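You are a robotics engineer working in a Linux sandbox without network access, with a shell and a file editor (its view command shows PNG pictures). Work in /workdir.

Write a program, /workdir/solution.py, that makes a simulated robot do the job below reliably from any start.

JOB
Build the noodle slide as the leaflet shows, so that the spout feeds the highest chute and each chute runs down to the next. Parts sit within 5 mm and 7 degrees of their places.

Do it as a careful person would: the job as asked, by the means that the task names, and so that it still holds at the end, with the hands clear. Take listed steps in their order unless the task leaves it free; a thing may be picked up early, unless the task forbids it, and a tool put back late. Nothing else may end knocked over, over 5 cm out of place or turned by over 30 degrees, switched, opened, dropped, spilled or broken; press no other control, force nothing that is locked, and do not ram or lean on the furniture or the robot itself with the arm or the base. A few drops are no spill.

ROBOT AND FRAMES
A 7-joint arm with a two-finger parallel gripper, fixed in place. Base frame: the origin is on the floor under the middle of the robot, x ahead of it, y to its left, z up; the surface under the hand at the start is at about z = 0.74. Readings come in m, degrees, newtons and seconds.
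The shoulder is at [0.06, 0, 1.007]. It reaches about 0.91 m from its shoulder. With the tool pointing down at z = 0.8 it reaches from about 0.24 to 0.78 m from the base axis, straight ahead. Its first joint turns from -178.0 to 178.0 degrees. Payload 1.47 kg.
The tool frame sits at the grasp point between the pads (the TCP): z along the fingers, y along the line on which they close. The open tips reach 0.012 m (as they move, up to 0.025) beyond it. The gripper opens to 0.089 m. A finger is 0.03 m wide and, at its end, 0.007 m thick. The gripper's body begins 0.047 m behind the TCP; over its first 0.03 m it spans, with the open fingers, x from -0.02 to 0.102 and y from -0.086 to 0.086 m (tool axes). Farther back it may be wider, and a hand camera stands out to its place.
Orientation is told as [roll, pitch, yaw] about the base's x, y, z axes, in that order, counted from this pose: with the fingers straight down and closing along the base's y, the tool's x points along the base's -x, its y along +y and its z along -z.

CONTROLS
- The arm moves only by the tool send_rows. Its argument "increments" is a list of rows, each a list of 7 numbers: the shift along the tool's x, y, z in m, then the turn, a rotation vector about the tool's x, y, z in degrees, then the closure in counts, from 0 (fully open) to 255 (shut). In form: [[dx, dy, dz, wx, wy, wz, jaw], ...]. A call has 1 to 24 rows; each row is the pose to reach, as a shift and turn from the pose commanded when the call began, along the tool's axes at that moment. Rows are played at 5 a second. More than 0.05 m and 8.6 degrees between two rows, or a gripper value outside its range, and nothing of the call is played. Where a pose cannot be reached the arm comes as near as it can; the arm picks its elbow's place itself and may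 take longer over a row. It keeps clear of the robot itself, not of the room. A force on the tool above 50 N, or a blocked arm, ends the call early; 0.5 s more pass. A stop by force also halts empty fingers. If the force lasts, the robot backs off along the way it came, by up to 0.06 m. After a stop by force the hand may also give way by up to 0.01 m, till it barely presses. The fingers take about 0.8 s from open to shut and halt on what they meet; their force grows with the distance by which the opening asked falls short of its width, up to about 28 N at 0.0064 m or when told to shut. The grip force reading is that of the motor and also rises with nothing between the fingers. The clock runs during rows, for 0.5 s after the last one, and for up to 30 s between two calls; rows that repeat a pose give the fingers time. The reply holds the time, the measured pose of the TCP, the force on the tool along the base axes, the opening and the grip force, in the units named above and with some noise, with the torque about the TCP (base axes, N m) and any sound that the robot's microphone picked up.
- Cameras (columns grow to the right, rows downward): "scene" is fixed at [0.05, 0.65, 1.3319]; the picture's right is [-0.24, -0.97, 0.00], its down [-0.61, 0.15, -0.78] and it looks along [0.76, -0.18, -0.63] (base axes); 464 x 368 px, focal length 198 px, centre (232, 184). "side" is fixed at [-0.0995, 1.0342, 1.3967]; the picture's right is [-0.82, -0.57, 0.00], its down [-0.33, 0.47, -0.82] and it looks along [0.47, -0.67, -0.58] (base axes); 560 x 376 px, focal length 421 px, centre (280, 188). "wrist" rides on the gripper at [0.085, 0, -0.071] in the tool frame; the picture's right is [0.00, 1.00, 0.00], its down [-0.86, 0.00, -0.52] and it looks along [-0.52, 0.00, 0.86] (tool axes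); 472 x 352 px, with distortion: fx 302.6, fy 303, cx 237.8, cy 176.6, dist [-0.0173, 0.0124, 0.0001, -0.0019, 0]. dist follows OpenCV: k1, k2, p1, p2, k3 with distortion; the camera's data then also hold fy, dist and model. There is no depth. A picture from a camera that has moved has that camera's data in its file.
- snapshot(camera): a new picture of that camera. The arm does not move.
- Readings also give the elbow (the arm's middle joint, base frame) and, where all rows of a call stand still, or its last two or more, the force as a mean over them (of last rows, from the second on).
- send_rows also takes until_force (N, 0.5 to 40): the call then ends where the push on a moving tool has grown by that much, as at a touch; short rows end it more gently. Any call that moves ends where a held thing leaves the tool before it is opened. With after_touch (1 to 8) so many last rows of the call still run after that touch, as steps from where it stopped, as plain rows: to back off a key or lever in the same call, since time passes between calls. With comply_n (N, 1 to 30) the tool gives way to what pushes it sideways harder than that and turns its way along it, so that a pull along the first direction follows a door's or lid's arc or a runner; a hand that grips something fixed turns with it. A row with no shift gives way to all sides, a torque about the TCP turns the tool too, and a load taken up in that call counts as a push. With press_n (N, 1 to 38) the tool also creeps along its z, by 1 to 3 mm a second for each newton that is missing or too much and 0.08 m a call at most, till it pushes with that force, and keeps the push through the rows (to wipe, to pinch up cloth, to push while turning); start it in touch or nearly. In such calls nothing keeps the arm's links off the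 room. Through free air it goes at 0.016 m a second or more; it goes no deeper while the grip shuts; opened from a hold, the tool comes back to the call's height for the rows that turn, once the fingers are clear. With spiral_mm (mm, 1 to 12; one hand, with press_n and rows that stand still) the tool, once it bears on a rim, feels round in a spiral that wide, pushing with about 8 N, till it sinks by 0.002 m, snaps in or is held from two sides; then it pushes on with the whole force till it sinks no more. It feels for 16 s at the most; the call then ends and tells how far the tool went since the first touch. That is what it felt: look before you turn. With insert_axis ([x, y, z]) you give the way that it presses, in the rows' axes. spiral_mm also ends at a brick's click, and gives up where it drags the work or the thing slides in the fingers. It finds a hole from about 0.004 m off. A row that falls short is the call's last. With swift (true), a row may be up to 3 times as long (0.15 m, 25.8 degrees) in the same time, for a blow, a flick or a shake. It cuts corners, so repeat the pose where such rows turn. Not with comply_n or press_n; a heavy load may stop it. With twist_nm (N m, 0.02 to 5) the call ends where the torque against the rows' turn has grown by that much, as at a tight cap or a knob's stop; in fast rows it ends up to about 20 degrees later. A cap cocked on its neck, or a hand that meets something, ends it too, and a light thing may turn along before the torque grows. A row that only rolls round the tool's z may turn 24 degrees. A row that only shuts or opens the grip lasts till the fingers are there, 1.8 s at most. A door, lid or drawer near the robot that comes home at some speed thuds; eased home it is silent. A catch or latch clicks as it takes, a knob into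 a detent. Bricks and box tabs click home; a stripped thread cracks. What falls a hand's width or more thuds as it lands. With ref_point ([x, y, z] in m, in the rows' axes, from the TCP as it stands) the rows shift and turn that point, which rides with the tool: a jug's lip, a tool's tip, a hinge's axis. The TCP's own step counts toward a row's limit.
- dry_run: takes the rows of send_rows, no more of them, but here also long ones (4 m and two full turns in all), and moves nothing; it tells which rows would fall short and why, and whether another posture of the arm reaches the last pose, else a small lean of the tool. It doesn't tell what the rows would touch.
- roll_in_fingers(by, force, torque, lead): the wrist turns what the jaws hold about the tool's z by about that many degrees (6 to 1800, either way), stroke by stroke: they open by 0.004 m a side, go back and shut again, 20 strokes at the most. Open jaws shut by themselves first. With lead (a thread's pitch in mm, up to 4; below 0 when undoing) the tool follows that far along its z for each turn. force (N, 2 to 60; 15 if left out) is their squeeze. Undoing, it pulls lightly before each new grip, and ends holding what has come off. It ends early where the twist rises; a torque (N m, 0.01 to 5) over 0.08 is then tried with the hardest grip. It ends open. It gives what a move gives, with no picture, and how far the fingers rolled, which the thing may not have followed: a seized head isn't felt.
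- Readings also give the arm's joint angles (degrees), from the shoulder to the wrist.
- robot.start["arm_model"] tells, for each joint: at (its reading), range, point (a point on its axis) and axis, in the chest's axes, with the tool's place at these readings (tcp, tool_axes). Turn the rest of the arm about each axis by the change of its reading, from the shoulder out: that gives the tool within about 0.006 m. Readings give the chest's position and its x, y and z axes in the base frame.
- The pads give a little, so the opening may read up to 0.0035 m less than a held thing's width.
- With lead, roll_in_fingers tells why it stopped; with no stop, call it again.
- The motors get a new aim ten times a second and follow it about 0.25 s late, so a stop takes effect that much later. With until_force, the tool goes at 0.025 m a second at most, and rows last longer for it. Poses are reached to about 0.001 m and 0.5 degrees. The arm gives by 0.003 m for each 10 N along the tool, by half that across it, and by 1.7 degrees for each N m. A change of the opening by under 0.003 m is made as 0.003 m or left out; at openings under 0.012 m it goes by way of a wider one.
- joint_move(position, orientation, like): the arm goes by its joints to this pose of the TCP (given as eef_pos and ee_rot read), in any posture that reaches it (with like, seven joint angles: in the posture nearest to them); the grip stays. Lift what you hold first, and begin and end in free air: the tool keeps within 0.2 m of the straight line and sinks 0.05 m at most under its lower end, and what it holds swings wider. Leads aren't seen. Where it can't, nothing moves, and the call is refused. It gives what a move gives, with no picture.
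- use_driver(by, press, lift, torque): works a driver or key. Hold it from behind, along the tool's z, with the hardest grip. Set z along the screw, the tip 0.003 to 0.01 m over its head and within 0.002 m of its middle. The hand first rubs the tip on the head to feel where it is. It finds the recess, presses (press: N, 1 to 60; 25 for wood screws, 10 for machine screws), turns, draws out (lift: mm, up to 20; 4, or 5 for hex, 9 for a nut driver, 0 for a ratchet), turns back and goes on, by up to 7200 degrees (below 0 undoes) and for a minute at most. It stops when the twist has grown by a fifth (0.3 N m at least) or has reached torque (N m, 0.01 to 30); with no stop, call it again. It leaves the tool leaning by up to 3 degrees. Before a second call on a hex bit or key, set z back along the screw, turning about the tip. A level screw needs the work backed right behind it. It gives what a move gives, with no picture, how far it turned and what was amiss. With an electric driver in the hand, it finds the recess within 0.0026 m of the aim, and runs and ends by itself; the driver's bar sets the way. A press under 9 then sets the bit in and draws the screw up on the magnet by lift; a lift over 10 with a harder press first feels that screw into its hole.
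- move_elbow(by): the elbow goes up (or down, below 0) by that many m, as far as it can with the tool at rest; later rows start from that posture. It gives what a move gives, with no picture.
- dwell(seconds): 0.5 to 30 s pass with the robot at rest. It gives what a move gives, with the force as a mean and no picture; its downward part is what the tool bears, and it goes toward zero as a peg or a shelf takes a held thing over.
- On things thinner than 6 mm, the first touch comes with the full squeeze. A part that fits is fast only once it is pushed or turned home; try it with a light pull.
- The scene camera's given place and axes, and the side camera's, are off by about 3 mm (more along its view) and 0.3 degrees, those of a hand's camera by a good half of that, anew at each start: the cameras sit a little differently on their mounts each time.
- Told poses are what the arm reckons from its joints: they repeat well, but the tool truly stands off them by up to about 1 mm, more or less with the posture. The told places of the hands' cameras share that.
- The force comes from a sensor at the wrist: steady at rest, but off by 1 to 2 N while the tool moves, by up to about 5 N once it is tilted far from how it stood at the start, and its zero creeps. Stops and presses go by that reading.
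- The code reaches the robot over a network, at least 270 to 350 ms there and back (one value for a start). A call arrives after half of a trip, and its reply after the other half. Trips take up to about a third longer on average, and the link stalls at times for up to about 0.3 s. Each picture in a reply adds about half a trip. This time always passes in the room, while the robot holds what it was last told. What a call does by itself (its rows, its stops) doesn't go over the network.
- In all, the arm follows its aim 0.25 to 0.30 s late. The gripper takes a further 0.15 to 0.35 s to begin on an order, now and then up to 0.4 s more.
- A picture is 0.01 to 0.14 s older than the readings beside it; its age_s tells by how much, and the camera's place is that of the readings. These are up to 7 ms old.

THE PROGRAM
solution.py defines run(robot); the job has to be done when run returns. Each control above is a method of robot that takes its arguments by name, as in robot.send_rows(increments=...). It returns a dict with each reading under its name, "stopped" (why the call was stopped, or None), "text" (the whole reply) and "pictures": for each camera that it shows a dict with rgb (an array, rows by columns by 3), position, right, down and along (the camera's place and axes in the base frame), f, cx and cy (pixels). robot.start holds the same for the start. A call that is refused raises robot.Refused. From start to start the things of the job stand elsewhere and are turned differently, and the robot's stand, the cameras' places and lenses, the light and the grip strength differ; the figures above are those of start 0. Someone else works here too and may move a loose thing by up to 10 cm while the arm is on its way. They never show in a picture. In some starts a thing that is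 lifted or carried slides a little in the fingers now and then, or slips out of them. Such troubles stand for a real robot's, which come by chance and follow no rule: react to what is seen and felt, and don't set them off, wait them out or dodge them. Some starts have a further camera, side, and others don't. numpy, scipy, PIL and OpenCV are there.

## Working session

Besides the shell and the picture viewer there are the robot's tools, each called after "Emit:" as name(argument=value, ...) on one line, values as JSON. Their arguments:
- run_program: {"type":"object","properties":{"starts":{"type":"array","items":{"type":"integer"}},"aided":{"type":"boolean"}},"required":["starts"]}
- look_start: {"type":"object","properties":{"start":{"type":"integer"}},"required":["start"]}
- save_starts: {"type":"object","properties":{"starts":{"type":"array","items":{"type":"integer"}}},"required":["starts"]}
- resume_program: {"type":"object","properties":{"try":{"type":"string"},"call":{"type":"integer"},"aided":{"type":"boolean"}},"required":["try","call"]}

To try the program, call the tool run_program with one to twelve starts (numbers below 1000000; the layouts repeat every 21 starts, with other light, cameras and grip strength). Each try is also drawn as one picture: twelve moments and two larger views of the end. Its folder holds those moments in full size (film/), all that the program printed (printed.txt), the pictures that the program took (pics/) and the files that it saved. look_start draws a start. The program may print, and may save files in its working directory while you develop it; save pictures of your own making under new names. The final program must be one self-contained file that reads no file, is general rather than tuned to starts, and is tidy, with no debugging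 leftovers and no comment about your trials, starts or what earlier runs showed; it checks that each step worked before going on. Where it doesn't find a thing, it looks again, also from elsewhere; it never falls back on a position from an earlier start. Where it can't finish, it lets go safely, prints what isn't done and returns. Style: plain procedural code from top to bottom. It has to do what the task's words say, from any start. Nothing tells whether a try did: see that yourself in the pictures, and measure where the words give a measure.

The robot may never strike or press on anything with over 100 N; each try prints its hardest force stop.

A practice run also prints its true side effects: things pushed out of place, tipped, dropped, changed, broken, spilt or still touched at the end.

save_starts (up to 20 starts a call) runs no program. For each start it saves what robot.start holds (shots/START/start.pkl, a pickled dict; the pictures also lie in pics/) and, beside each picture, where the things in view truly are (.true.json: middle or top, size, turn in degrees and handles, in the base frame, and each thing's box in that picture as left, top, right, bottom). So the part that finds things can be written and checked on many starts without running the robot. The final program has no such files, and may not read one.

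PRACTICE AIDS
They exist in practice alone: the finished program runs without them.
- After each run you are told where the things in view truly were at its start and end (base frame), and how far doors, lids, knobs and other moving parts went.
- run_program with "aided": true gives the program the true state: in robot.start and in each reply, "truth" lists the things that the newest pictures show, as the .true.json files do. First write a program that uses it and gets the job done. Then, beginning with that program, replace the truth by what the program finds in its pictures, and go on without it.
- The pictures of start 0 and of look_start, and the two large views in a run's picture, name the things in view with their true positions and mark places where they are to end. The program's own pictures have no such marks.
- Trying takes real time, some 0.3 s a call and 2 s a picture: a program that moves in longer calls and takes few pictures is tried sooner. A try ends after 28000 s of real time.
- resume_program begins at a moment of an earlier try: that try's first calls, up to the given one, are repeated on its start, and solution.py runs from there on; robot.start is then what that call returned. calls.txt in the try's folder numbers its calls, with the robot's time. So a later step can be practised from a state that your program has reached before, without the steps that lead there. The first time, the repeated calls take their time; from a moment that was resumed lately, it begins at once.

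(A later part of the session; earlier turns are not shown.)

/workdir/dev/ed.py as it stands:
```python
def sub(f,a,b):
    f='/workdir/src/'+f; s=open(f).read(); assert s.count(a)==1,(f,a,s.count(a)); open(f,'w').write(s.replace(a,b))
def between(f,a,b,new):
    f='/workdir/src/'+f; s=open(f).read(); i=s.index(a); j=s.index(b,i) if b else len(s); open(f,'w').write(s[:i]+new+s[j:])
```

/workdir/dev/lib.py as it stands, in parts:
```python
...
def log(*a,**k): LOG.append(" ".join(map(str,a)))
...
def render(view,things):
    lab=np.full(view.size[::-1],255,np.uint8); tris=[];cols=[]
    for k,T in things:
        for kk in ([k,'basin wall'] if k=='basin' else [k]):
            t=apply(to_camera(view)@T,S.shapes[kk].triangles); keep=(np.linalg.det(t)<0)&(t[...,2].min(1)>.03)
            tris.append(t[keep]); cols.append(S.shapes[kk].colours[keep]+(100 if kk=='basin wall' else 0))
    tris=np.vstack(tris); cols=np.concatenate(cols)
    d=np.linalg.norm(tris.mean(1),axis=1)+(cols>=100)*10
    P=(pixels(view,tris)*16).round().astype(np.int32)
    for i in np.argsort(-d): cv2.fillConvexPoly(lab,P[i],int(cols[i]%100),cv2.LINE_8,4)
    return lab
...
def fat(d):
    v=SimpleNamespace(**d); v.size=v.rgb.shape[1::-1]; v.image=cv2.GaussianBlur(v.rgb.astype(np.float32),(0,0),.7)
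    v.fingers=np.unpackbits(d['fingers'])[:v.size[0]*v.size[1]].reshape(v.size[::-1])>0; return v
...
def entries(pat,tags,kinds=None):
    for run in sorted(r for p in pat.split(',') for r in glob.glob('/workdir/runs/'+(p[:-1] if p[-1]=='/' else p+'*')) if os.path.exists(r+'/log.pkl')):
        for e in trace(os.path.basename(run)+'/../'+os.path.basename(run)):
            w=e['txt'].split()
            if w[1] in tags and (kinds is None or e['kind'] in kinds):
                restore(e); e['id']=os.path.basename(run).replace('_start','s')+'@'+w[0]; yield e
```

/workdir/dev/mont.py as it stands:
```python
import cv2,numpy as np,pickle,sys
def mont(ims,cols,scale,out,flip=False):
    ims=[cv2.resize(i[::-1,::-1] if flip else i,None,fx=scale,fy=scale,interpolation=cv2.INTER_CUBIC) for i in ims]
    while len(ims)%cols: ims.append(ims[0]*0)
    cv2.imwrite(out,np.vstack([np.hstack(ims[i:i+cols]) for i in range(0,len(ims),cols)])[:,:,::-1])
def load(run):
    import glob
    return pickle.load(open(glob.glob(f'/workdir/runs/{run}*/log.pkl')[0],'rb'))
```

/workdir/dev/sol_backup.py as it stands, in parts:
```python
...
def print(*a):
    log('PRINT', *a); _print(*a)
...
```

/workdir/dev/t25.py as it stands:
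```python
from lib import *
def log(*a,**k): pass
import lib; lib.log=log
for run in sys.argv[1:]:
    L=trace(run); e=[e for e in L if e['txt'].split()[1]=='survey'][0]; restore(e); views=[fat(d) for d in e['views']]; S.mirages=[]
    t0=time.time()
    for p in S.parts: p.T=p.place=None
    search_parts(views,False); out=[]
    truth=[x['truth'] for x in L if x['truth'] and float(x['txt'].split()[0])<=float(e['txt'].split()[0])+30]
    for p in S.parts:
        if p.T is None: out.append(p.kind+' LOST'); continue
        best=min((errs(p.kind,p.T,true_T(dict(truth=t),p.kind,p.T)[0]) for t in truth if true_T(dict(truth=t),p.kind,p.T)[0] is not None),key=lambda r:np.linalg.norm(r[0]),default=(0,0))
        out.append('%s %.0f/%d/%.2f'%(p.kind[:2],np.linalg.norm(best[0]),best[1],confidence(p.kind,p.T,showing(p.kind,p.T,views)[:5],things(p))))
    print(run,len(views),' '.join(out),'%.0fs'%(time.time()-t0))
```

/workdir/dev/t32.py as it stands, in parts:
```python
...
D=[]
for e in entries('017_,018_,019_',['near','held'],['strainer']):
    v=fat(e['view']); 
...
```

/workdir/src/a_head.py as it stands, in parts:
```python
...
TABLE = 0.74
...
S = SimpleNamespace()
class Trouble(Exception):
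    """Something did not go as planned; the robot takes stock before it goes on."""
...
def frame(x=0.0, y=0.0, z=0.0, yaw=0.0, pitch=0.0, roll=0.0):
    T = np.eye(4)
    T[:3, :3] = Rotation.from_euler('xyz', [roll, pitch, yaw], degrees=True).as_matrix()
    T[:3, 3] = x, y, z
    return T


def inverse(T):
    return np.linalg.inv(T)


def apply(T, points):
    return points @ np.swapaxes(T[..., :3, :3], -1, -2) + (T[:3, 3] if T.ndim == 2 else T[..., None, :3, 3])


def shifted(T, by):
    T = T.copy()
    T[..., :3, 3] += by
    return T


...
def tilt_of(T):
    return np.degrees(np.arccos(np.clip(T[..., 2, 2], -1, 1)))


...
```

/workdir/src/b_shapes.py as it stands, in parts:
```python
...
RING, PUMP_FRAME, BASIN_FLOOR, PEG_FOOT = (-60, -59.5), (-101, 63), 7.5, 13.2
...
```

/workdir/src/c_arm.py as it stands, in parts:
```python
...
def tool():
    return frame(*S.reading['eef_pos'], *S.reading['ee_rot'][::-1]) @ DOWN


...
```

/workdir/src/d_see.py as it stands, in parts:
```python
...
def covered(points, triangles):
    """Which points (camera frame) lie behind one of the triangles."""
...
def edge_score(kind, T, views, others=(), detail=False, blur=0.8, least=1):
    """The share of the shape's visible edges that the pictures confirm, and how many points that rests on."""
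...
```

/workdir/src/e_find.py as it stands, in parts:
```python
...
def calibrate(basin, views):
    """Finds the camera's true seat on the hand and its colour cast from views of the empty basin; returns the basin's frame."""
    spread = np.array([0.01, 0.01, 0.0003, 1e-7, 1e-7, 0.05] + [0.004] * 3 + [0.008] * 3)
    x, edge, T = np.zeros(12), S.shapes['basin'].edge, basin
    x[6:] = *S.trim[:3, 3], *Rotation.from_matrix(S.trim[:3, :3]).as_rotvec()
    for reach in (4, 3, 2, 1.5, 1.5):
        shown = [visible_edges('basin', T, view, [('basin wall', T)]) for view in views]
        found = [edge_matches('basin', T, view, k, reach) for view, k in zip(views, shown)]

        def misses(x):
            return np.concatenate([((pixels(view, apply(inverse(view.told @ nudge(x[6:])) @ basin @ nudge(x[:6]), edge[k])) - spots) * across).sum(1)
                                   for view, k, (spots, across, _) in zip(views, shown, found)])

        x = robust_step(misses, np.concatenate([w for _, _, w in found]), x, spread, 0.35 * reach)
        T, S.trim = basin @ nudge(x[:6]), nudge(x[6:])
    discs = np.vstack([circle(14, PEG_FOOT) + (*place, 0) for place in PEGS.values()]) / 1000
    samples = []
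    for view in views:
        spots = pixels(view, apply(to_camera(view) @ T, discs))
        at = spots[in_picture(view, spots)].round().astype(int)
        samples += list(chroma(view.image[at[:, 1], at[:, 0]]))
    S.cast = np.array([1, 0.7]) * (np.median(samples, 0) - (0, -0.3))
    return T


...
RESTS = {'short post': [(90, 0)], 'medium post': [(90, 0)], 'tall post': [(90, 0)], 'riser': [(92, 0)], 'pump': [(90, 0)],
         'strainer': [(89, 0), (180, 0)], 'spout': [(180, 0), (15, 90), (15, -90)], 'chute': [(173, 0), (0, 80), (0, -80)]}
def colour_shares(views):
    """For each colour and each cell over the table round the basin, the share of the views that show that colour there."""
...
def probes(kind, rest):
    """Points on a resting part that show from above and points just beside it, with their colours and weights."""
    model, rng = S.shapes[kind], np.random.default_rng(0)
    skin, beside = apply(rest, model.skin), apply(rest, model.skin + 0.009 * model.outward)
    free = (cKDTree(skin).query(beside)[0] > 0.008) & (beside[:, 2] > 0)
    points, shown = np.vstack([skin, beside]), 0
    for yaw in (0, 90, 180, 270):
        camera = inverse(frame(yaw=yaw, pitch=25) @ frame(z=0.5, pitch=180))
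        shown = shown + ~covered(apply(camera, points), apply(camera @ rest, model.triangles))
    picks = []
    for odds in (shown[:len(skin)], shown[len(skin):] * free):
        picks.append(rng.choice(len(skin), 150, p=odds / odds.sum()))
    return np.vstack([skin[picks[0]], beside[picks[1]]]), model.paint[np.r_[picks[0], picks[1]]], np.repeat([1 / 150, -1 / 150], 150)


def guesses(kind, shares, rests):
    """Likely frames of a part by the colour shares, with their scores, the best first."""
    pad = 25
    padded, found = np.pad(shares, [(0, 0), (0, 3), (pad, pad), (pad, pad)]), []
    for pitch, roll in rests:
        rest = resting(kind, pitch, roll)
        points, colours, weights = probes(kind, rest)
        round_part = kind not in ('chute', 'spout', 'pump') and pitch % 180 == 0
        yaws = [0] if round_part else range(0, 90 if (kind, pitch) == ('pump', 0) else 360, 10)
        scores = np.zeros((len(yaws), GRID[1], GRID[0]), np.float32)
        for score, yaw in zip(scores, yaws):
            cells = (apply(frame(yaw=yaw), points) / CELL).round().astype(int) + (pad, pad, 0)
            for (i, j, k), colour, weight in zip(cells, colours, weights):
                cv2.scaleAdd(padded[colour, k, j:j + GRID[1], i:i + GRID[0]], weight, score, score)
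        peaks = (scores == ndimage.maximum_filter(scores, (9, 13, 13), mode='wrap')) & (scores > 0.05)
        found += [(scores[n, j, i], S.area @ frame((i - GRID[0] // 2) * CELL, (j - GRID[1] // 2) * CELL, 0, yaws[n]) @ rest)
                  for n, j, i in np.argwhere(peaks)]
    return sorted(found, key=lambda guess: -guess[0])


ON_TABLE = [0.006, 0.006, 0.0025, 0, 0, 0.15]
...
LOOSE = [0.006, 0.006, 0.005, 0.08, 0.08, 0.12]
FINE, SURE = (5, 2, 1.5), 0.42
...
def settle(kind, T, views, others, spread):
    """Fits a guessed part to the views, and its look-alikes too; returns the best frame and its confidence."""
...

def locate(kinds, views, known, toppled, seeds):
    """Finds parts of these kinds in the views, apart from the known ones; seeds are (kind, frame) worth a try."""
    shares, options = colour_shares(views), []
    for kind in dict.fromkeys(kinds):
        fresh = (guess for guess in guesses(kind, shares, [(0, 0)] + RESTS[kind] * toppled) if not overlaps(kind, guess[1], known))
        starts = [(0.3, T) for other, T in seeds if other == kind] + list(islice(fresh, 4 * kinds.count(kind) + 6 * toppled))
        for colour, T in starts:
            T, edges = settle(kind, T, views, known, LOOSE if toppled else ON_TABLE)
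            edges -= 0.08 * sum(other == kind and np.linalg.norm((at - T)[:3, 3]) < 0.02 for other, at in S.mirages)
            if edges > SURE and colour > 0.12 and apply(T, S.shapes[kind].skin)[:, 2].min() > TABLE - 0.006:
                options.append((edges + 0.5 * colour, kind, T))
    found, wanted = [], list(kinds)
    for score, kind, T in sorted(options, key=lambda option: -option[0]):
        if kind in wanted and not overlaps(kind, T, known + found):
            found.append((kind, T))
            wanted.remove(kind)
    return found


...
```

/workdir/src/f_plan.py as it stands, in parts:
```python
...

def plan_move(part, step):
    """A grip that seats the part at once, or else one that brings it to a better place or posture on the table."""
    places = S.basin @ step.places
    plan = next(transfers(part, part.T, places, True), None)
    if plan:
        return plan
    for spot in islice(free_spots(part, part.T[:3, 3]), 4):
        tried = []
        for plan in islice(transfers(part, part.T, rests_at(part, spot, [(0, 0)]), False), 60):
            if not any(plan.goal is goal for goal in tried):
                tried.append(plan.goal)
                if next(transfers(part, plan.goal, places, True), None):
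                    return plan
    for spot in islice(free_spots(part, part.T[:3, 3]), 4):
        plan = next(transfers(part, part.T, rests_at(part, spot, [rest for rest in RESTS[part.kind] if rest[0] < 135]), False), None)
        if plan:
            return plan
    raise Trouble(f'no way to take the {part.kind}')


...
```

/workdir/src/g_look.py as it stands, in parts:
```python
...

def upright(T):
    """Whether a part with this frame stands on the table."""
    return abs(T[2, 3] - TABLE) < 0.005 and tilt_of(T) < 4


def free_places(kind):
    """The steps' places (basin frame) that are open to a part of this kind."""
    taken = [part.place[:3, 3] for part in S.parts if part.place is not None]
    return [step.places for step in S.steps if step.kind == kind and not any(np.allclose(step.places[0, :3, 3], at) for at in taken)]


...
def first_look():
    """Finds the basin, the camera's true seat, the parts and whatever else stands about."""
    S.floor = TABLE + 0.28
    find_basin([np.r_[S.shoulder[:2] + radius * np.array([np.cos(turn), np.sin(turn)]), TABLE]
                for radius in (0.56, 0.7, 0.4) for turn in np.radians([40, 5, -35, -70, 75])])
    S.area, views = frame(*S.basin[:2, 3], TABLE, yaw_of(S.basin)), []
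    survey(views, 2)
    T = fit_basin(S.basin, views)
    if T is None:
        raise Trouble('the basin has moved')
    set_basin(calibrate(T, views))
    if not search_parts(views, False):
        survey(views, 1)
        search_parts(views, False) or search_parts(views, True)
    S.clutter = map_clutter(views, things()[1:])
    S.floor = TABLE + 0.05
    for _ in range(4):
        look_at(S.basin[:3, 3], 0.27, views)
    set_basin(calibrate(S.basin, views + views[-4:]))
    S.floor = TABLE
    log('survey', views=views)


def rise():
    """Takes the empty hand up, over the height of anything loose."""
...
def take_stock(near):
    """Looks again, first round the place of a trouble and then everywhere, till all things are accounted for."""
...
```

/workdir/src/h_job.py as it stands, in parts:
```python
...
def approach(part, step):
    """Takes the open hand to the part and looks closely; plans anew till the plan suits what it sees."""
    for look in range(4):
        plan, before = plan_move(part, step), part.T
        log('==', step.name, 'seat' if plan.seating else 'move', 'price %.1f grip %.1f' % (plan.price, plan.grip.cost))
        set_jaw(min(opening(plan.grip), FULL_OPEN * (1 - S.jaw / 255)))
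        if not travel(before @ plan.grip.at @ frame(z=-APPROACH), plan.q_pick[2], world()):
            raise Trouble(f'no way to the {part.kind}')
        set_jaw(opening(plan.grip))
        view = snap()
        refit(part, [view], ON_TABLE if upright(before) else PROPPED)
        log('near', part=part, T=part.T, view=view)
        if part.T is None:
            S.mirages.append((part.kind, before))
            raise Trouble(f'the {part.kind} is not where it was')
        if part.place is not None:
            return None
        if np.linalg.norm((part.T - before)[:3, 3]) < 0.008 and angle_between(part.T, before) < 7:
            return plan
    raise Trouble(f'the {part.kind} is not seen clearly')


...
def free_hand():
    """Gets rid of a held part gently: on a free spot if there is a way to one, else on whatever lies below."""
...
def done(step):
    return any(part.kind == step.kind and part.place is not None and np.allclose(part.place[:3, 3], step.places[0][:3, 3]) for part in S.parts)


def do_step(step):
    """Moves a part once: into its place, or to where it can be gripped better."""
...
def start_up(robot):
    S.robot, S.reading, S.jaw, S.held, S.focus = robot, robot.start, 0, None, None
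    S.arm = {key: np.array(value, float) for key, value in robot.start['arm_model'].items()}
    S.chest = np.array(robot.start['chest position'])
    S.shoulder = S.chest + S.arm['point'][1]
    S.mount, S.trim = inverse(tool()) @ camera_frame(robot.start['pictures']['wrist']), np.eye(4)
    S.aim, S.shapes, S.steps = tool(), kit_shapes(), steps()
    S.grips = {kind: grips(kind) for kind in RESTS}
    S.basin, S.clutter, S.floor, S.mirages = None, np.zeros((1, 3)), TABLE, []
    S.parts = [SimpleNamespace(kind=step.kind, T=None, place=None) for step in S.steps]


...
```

View /workdir/v/a.png

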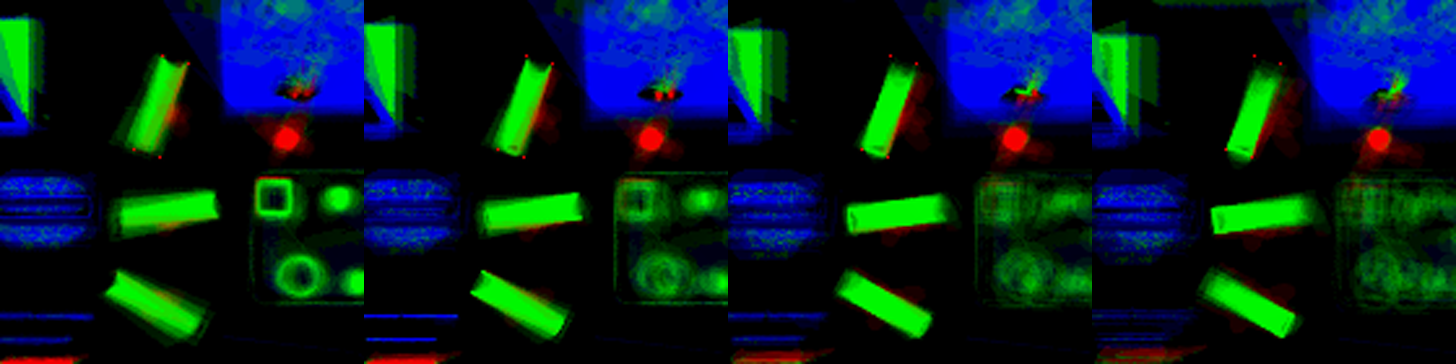

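```bash
cd /workdir/dev && cat > t36.py <<'E'
from lib import *
import lib
old=lib.probes
def new(kind, rest):
    model, rng = S.shapes[kind], np.random.default_rng(0)
    skin, beside = apply(rest, model.skin), apply(rest, model.skin + 0.009 * model.outward)
    shown, clear = 0, 0
    for yaw in (0, 90, 180, 270):
        camera = inverse(frame(yaw=yaw, pitch=25) @ frame(z=0.5, pitch=180))
        triangles = apply(camera @ rest, model.triangles)
        shown = shown + ~covered(apply(camera, skin), triangles)
        clear = clear + ~covered(2 * apply(camera, beside), triangles) * (beside[:, 2] > 0)
    on, off = (rng.choice(len(skin), 150, p=odds / odds.sum()) for odds in (shown, clear ** 2))
    return np.vstack([skin[on], beside[off]]), model.paint[np.r_[on, on]], np.repeat([1 / 150, -1 / 150], 150)
R={}
for e in entries('017_,018_,019_',['survey']):
    views=[fat(v) for v in e['views']][:12]; shares=colour_shares(views)
    for kind in RESTS:
        G=[p.T for p in S.parts if p.kind==kind and p.T is not None]
        if kind=='chute' and '33' in e['id']: G.append(S.area@frame(-.2741,.1967,0,73))
        for name,f in(('old',old),('new',new)):
            lib.probes=f; g=guesses(kind,shares,[(0,0)])
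            near=lambda T,U:np.linalg.norm((T-U)[:3,3])
            neg=max([c for c,T in g if all(near(T,U)>.03 for U in G)],default=0)
            for U in G:
                k=next((k for k,(c,T) in enumerate(g) if near(T,U)<.013),None)
                R.setdefault((kind,name),[]).append((99,0,neg,99) if k is None else (k,g[k][0],neg,near(g[k][1],U)*1e3))
for k,r in R.items():
    r=np.array(r); print(k,'rank max',np.sort(r[:,0])[-3:],'pos',np.percentile(r[:,1],[0,50]).round(2),'neg',np.percentile(r[:,2],[50,100]).round(2),'d',np.percentile(r[:,3],[50,100]).round())
E
time python t36.py
```

```text
('short post', 'old') rank max [0. 0. 0.] pos [0.45 0.49] neg [0.43 0.48] d [2. 4.]
('short post', 'new') rank max [0. 0. 0.] pos [0.43 0.49] neg [0.43 0.46] d [2. 4.]
('medium post', 'old') rank max [0. 0. 1.] pos [0.39 0.44] neg [0.38 0.43] d [2. 3.]
('medium post', 'new') rank max [0. 0. 1.] pos [0.39 0.46] neg [0.4  0.44] d [2. 3.]
('tall post', 'old') rank max [0. 0. 0.] pos [0.37 0.41] neg [0.28 0.34] d [2. 4.]
('tall post', 'new') rank max [0. 0. 0.] pos [0.35 0.39] neg [0.28 0.32] d [2. 4.]
('riser', 'old') rank max [0. 0. 1.] pos [0.3  0.39] neg [0.32 0.35] d [2. 4.]
('riser', 'new') rank max [0. 0. 0.] pos [0.3  0.38] neg [0.29 0.32] d [3. 4.]
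('pump', 'old') rank max [0. 0. 0.] pos [0.38 0.45] neg [0.23 0.24] d [2. 5.]
('pump', 'new') rank max [0. 0. 0.] pos [0.41 0.5 ] neg [0.24 0.26] d [2. 4.]
('strainer', 'old') rank max [0. 0. 0.] pos [0.23 0.27] neg [0.13 0.16] d [2. 3.]
('strainer', 'new') rank max [0. 0. 0.] pos [0.4 0.5] neg [0.25 0.28] d [2. 4.]
('spout', 'old') rank max [0. 0. 0.] pos [0.39 0.47] neg [0.29 0.32] d [4. 6.]
('spout', 'new') rank max [0. 0. 0.] pos [0.49 0.57] neg [0.34 0.39] d [3. 4.]
('chute', 'old') rank max [11. 14. 21.] pos [0.16 0.27] neg [0.23 0.27] d [2. 9.]
('chute', 'new') rank max [2. 2. 3.] pos [0.47 0.57] neg [0.33 0.51] d [3. 6.]
real	0m28.068s
user	0m26.336s
sys	0m1.903s
```

```bash
cd /workdir/dev && python - <<'E'
from ed import *
between('e_find.py',"    free = (cKDTree(skin)","def guesses(","""    shown, clear = 0, 0
    for yaw in (0, 90, 180, 270):
        camera = inverse(frame(yaw=yaw, pitch=25) @ frame(z=0.5, pitch=180))
        triangles = apply(camera @ rest, model.triangles)
        shown = shown + ~covered(apply(camera, skin), triangles)
        clear = clear + ~covered(2 * apply(camera, beside), triangles) * (beside[:, 2] > 0)
    on, off = (rng.choice(len(skin), 150, p=odds / odds.sum()) for odds in (shown, clear ** 2))
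    return np.vstack([skin[on], beside[off]]), model.paint[np.r_[on, on]], np.repeat([1 / 150, -1 / 150], 150)


""")
between('e_find.py',"        starts = [(0.3, T)","    found, wanted =","""        starts = [(0.4, T) for other, T in seeds if other == kind] + list(islice(fresh, 4 * kinds.count(kind) + 6 * toppled))
        for colour, T in starts:
            T = shifted(T, [0, 0, BASIN_FLOOR / 1000 * in_basin(T)]) if T[2, 3] < TABLE + 0.005 or tilt_of(T) > 1 else T
            T, edges = settle(kind, T, views, known, ON_TABLE if upright(T) else LOOSE)
            edges -= 0.08 * sum(other == kind and np.linalg.norm((at - T)[:3, 3]) < 0.02 for other, at in S.mirages)
            if edges > max(SURE, 0.56 - 0.5 * colour) and apply(T, S.shapes[kind].skin)[:, 2].min() > TABLE - 0.006:
                options.append((edges + 0.5 * colour + 0.05 * (tilt_of(T) < 4), kind, T))
""")
sub('e_find.py',"def locate(kinds,",'''def upright(T):
    """Whether a part with this frame stands on the table."""
    return abs(T[2, 3] - TABLE) < 0.005 and tilt_of(T) < 4


def in_basin(T):
    return (abs((inverse(S.basin) @ T)[:2, 3]) < (0.135, 0.1)).all()


def locate(kinds,''')
between('g_look.py',"def upright(T)","def free_places","")
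sub('e_find.py',"    discs = np.vstack(","""    if any(count > 200 and score < 0.3 for score, count in (edge_score('basin', T, [view], [('basin wall', T)], blur=1.2) for view in views)):
        raise Trouble('the basin has moved')
    discs = np.vstack(""")
sub('g_look.py',"    S.floor = TABLE + 0.28\n","""    S.floor, S.basin = TABLE + 0.28, None
    S.parts = [SimpleNamespace(kind=step.kind, T=None, place=None) for step in S.steps]
""")
sub('g_look.py',"    S.floor = TABLE\n    log('survey'","    S.floor, S.surveyed = TABLE, True\n    log('survey'")
sub('f_plan.py',"    raise Trouble(f'no way to take","    doubt(part, part.T)\n    raise Trouble(f'no way to take")
sub('f_plan.py',"def plan_move(",'''def doubt(part, T):
    """Forgets where a part is, and trusts later sightings at T less."""
    S.mirages.append((part.kind, T))
    part.T = None


def plan_move(''')
sub('h_job.py',"            S.mirages.append((part.kind, before))\n","            doubt(part, before)\n")
between('h_job.py',"    S.basin, S.clutter, S.floor",None,'''    S.basin, S.clutter, S.floor, S.surveyed = None, np.zeros((1, 3)), TABLE, False
    S.parts, S.mirages = [], []


def run(robot):
    start_up(robot)
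    troubles, unsure, checked = 0, False, False
    for turn in range(70):
        try:
            free_hand()
            if not S.surveyed:
                first_look()
            elif unsure:
                take_stock(tool()[:3, 3] if S.focus is None else S.focus)
            step, unsure = next((step for step in S.steps if not done(step)), None), False
            if step:
                checked = False
                do_step(step)
            elif checked:
                break
            else:
                take_stock(S.basin[:3, 3])
                checked = True
        except Trouble as trouble:
            print(trouble)
            troubles, unsure = troubles + 1, True
            if troubles > 10:
                break
    try:
        free_hand()
        rise()
    except Trouble as trouble:
        print(trouble)
    missing = [step.name for step in S.steps if not done(step)]
    print('not done: ' + ', '.join(missing) if missing else 'the noodle slide is built')
    log('end')
''')
E
cat > t35.py <<'E'
from lib import *
for e in entries('017_,018_,019_',['survey']):
    views=[fat(v) for v in e['views']]
    print(round(min(s for s,c in [edge_score('basin',S.basin,[v],[('basin wall',S.basin)],blur=1.2) for v in views] if c>200),2),end=' ')
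E
python t35.py; sed -i 's/^def log.*//; s/^import lib; lib.log=log//' t25.py; python t25.py 019_start33 019_start27 019_start36 017_start17; ./build.sh dev
```

```text
0.72 0.73 0.75 0.74 0.7 0.7 0.78 0.74 0.72 0.69 0.72 0.72 019_start33 22 st 1/0/0.57 pu 1/1/0.61 sh 1/-1/0.57 me 1/-2/0.57 ta 2/0/0.56 ch 1/0/0.73 ch 1/0/0.76 ch 3/0/0.69 ri 1/-3/0.55 sp 1/1/0.68 19s
019_start27 16 st 2/0/0.49 pu 2/0/0.40 sh 2/-3/0.54 me 2/-2/0.50 ta 2/-3/0.54 ch 1/0/0.67 ch 3/0/0.61 ch 2/0/0.60 ri 2/-3/0.52 sp 2/0/0.67 19s
019_start36 16 st 2/0/0.59 pu 2/1/0.64 sh 1/-1/0.60 me 2/-1/0.61 ta 2/1/0.62 ch 2/0/0.74 ch 2/0/0.75 ch 2/0/0.73 ri 2/-3/0.57 sp 2/0/0.69 18s
017_start17 18 st 1/0/0.63 pu 1/0/0.62 sh 2/-1/0.64 me 2/1/0.63 ta 1/-2/0.64 ch 0/0/0.75 ch 0/0/0.75 ch 2/0/0.76 ri 1/1/0.54 sp 2/0/0.73 17s
1443 lines
```

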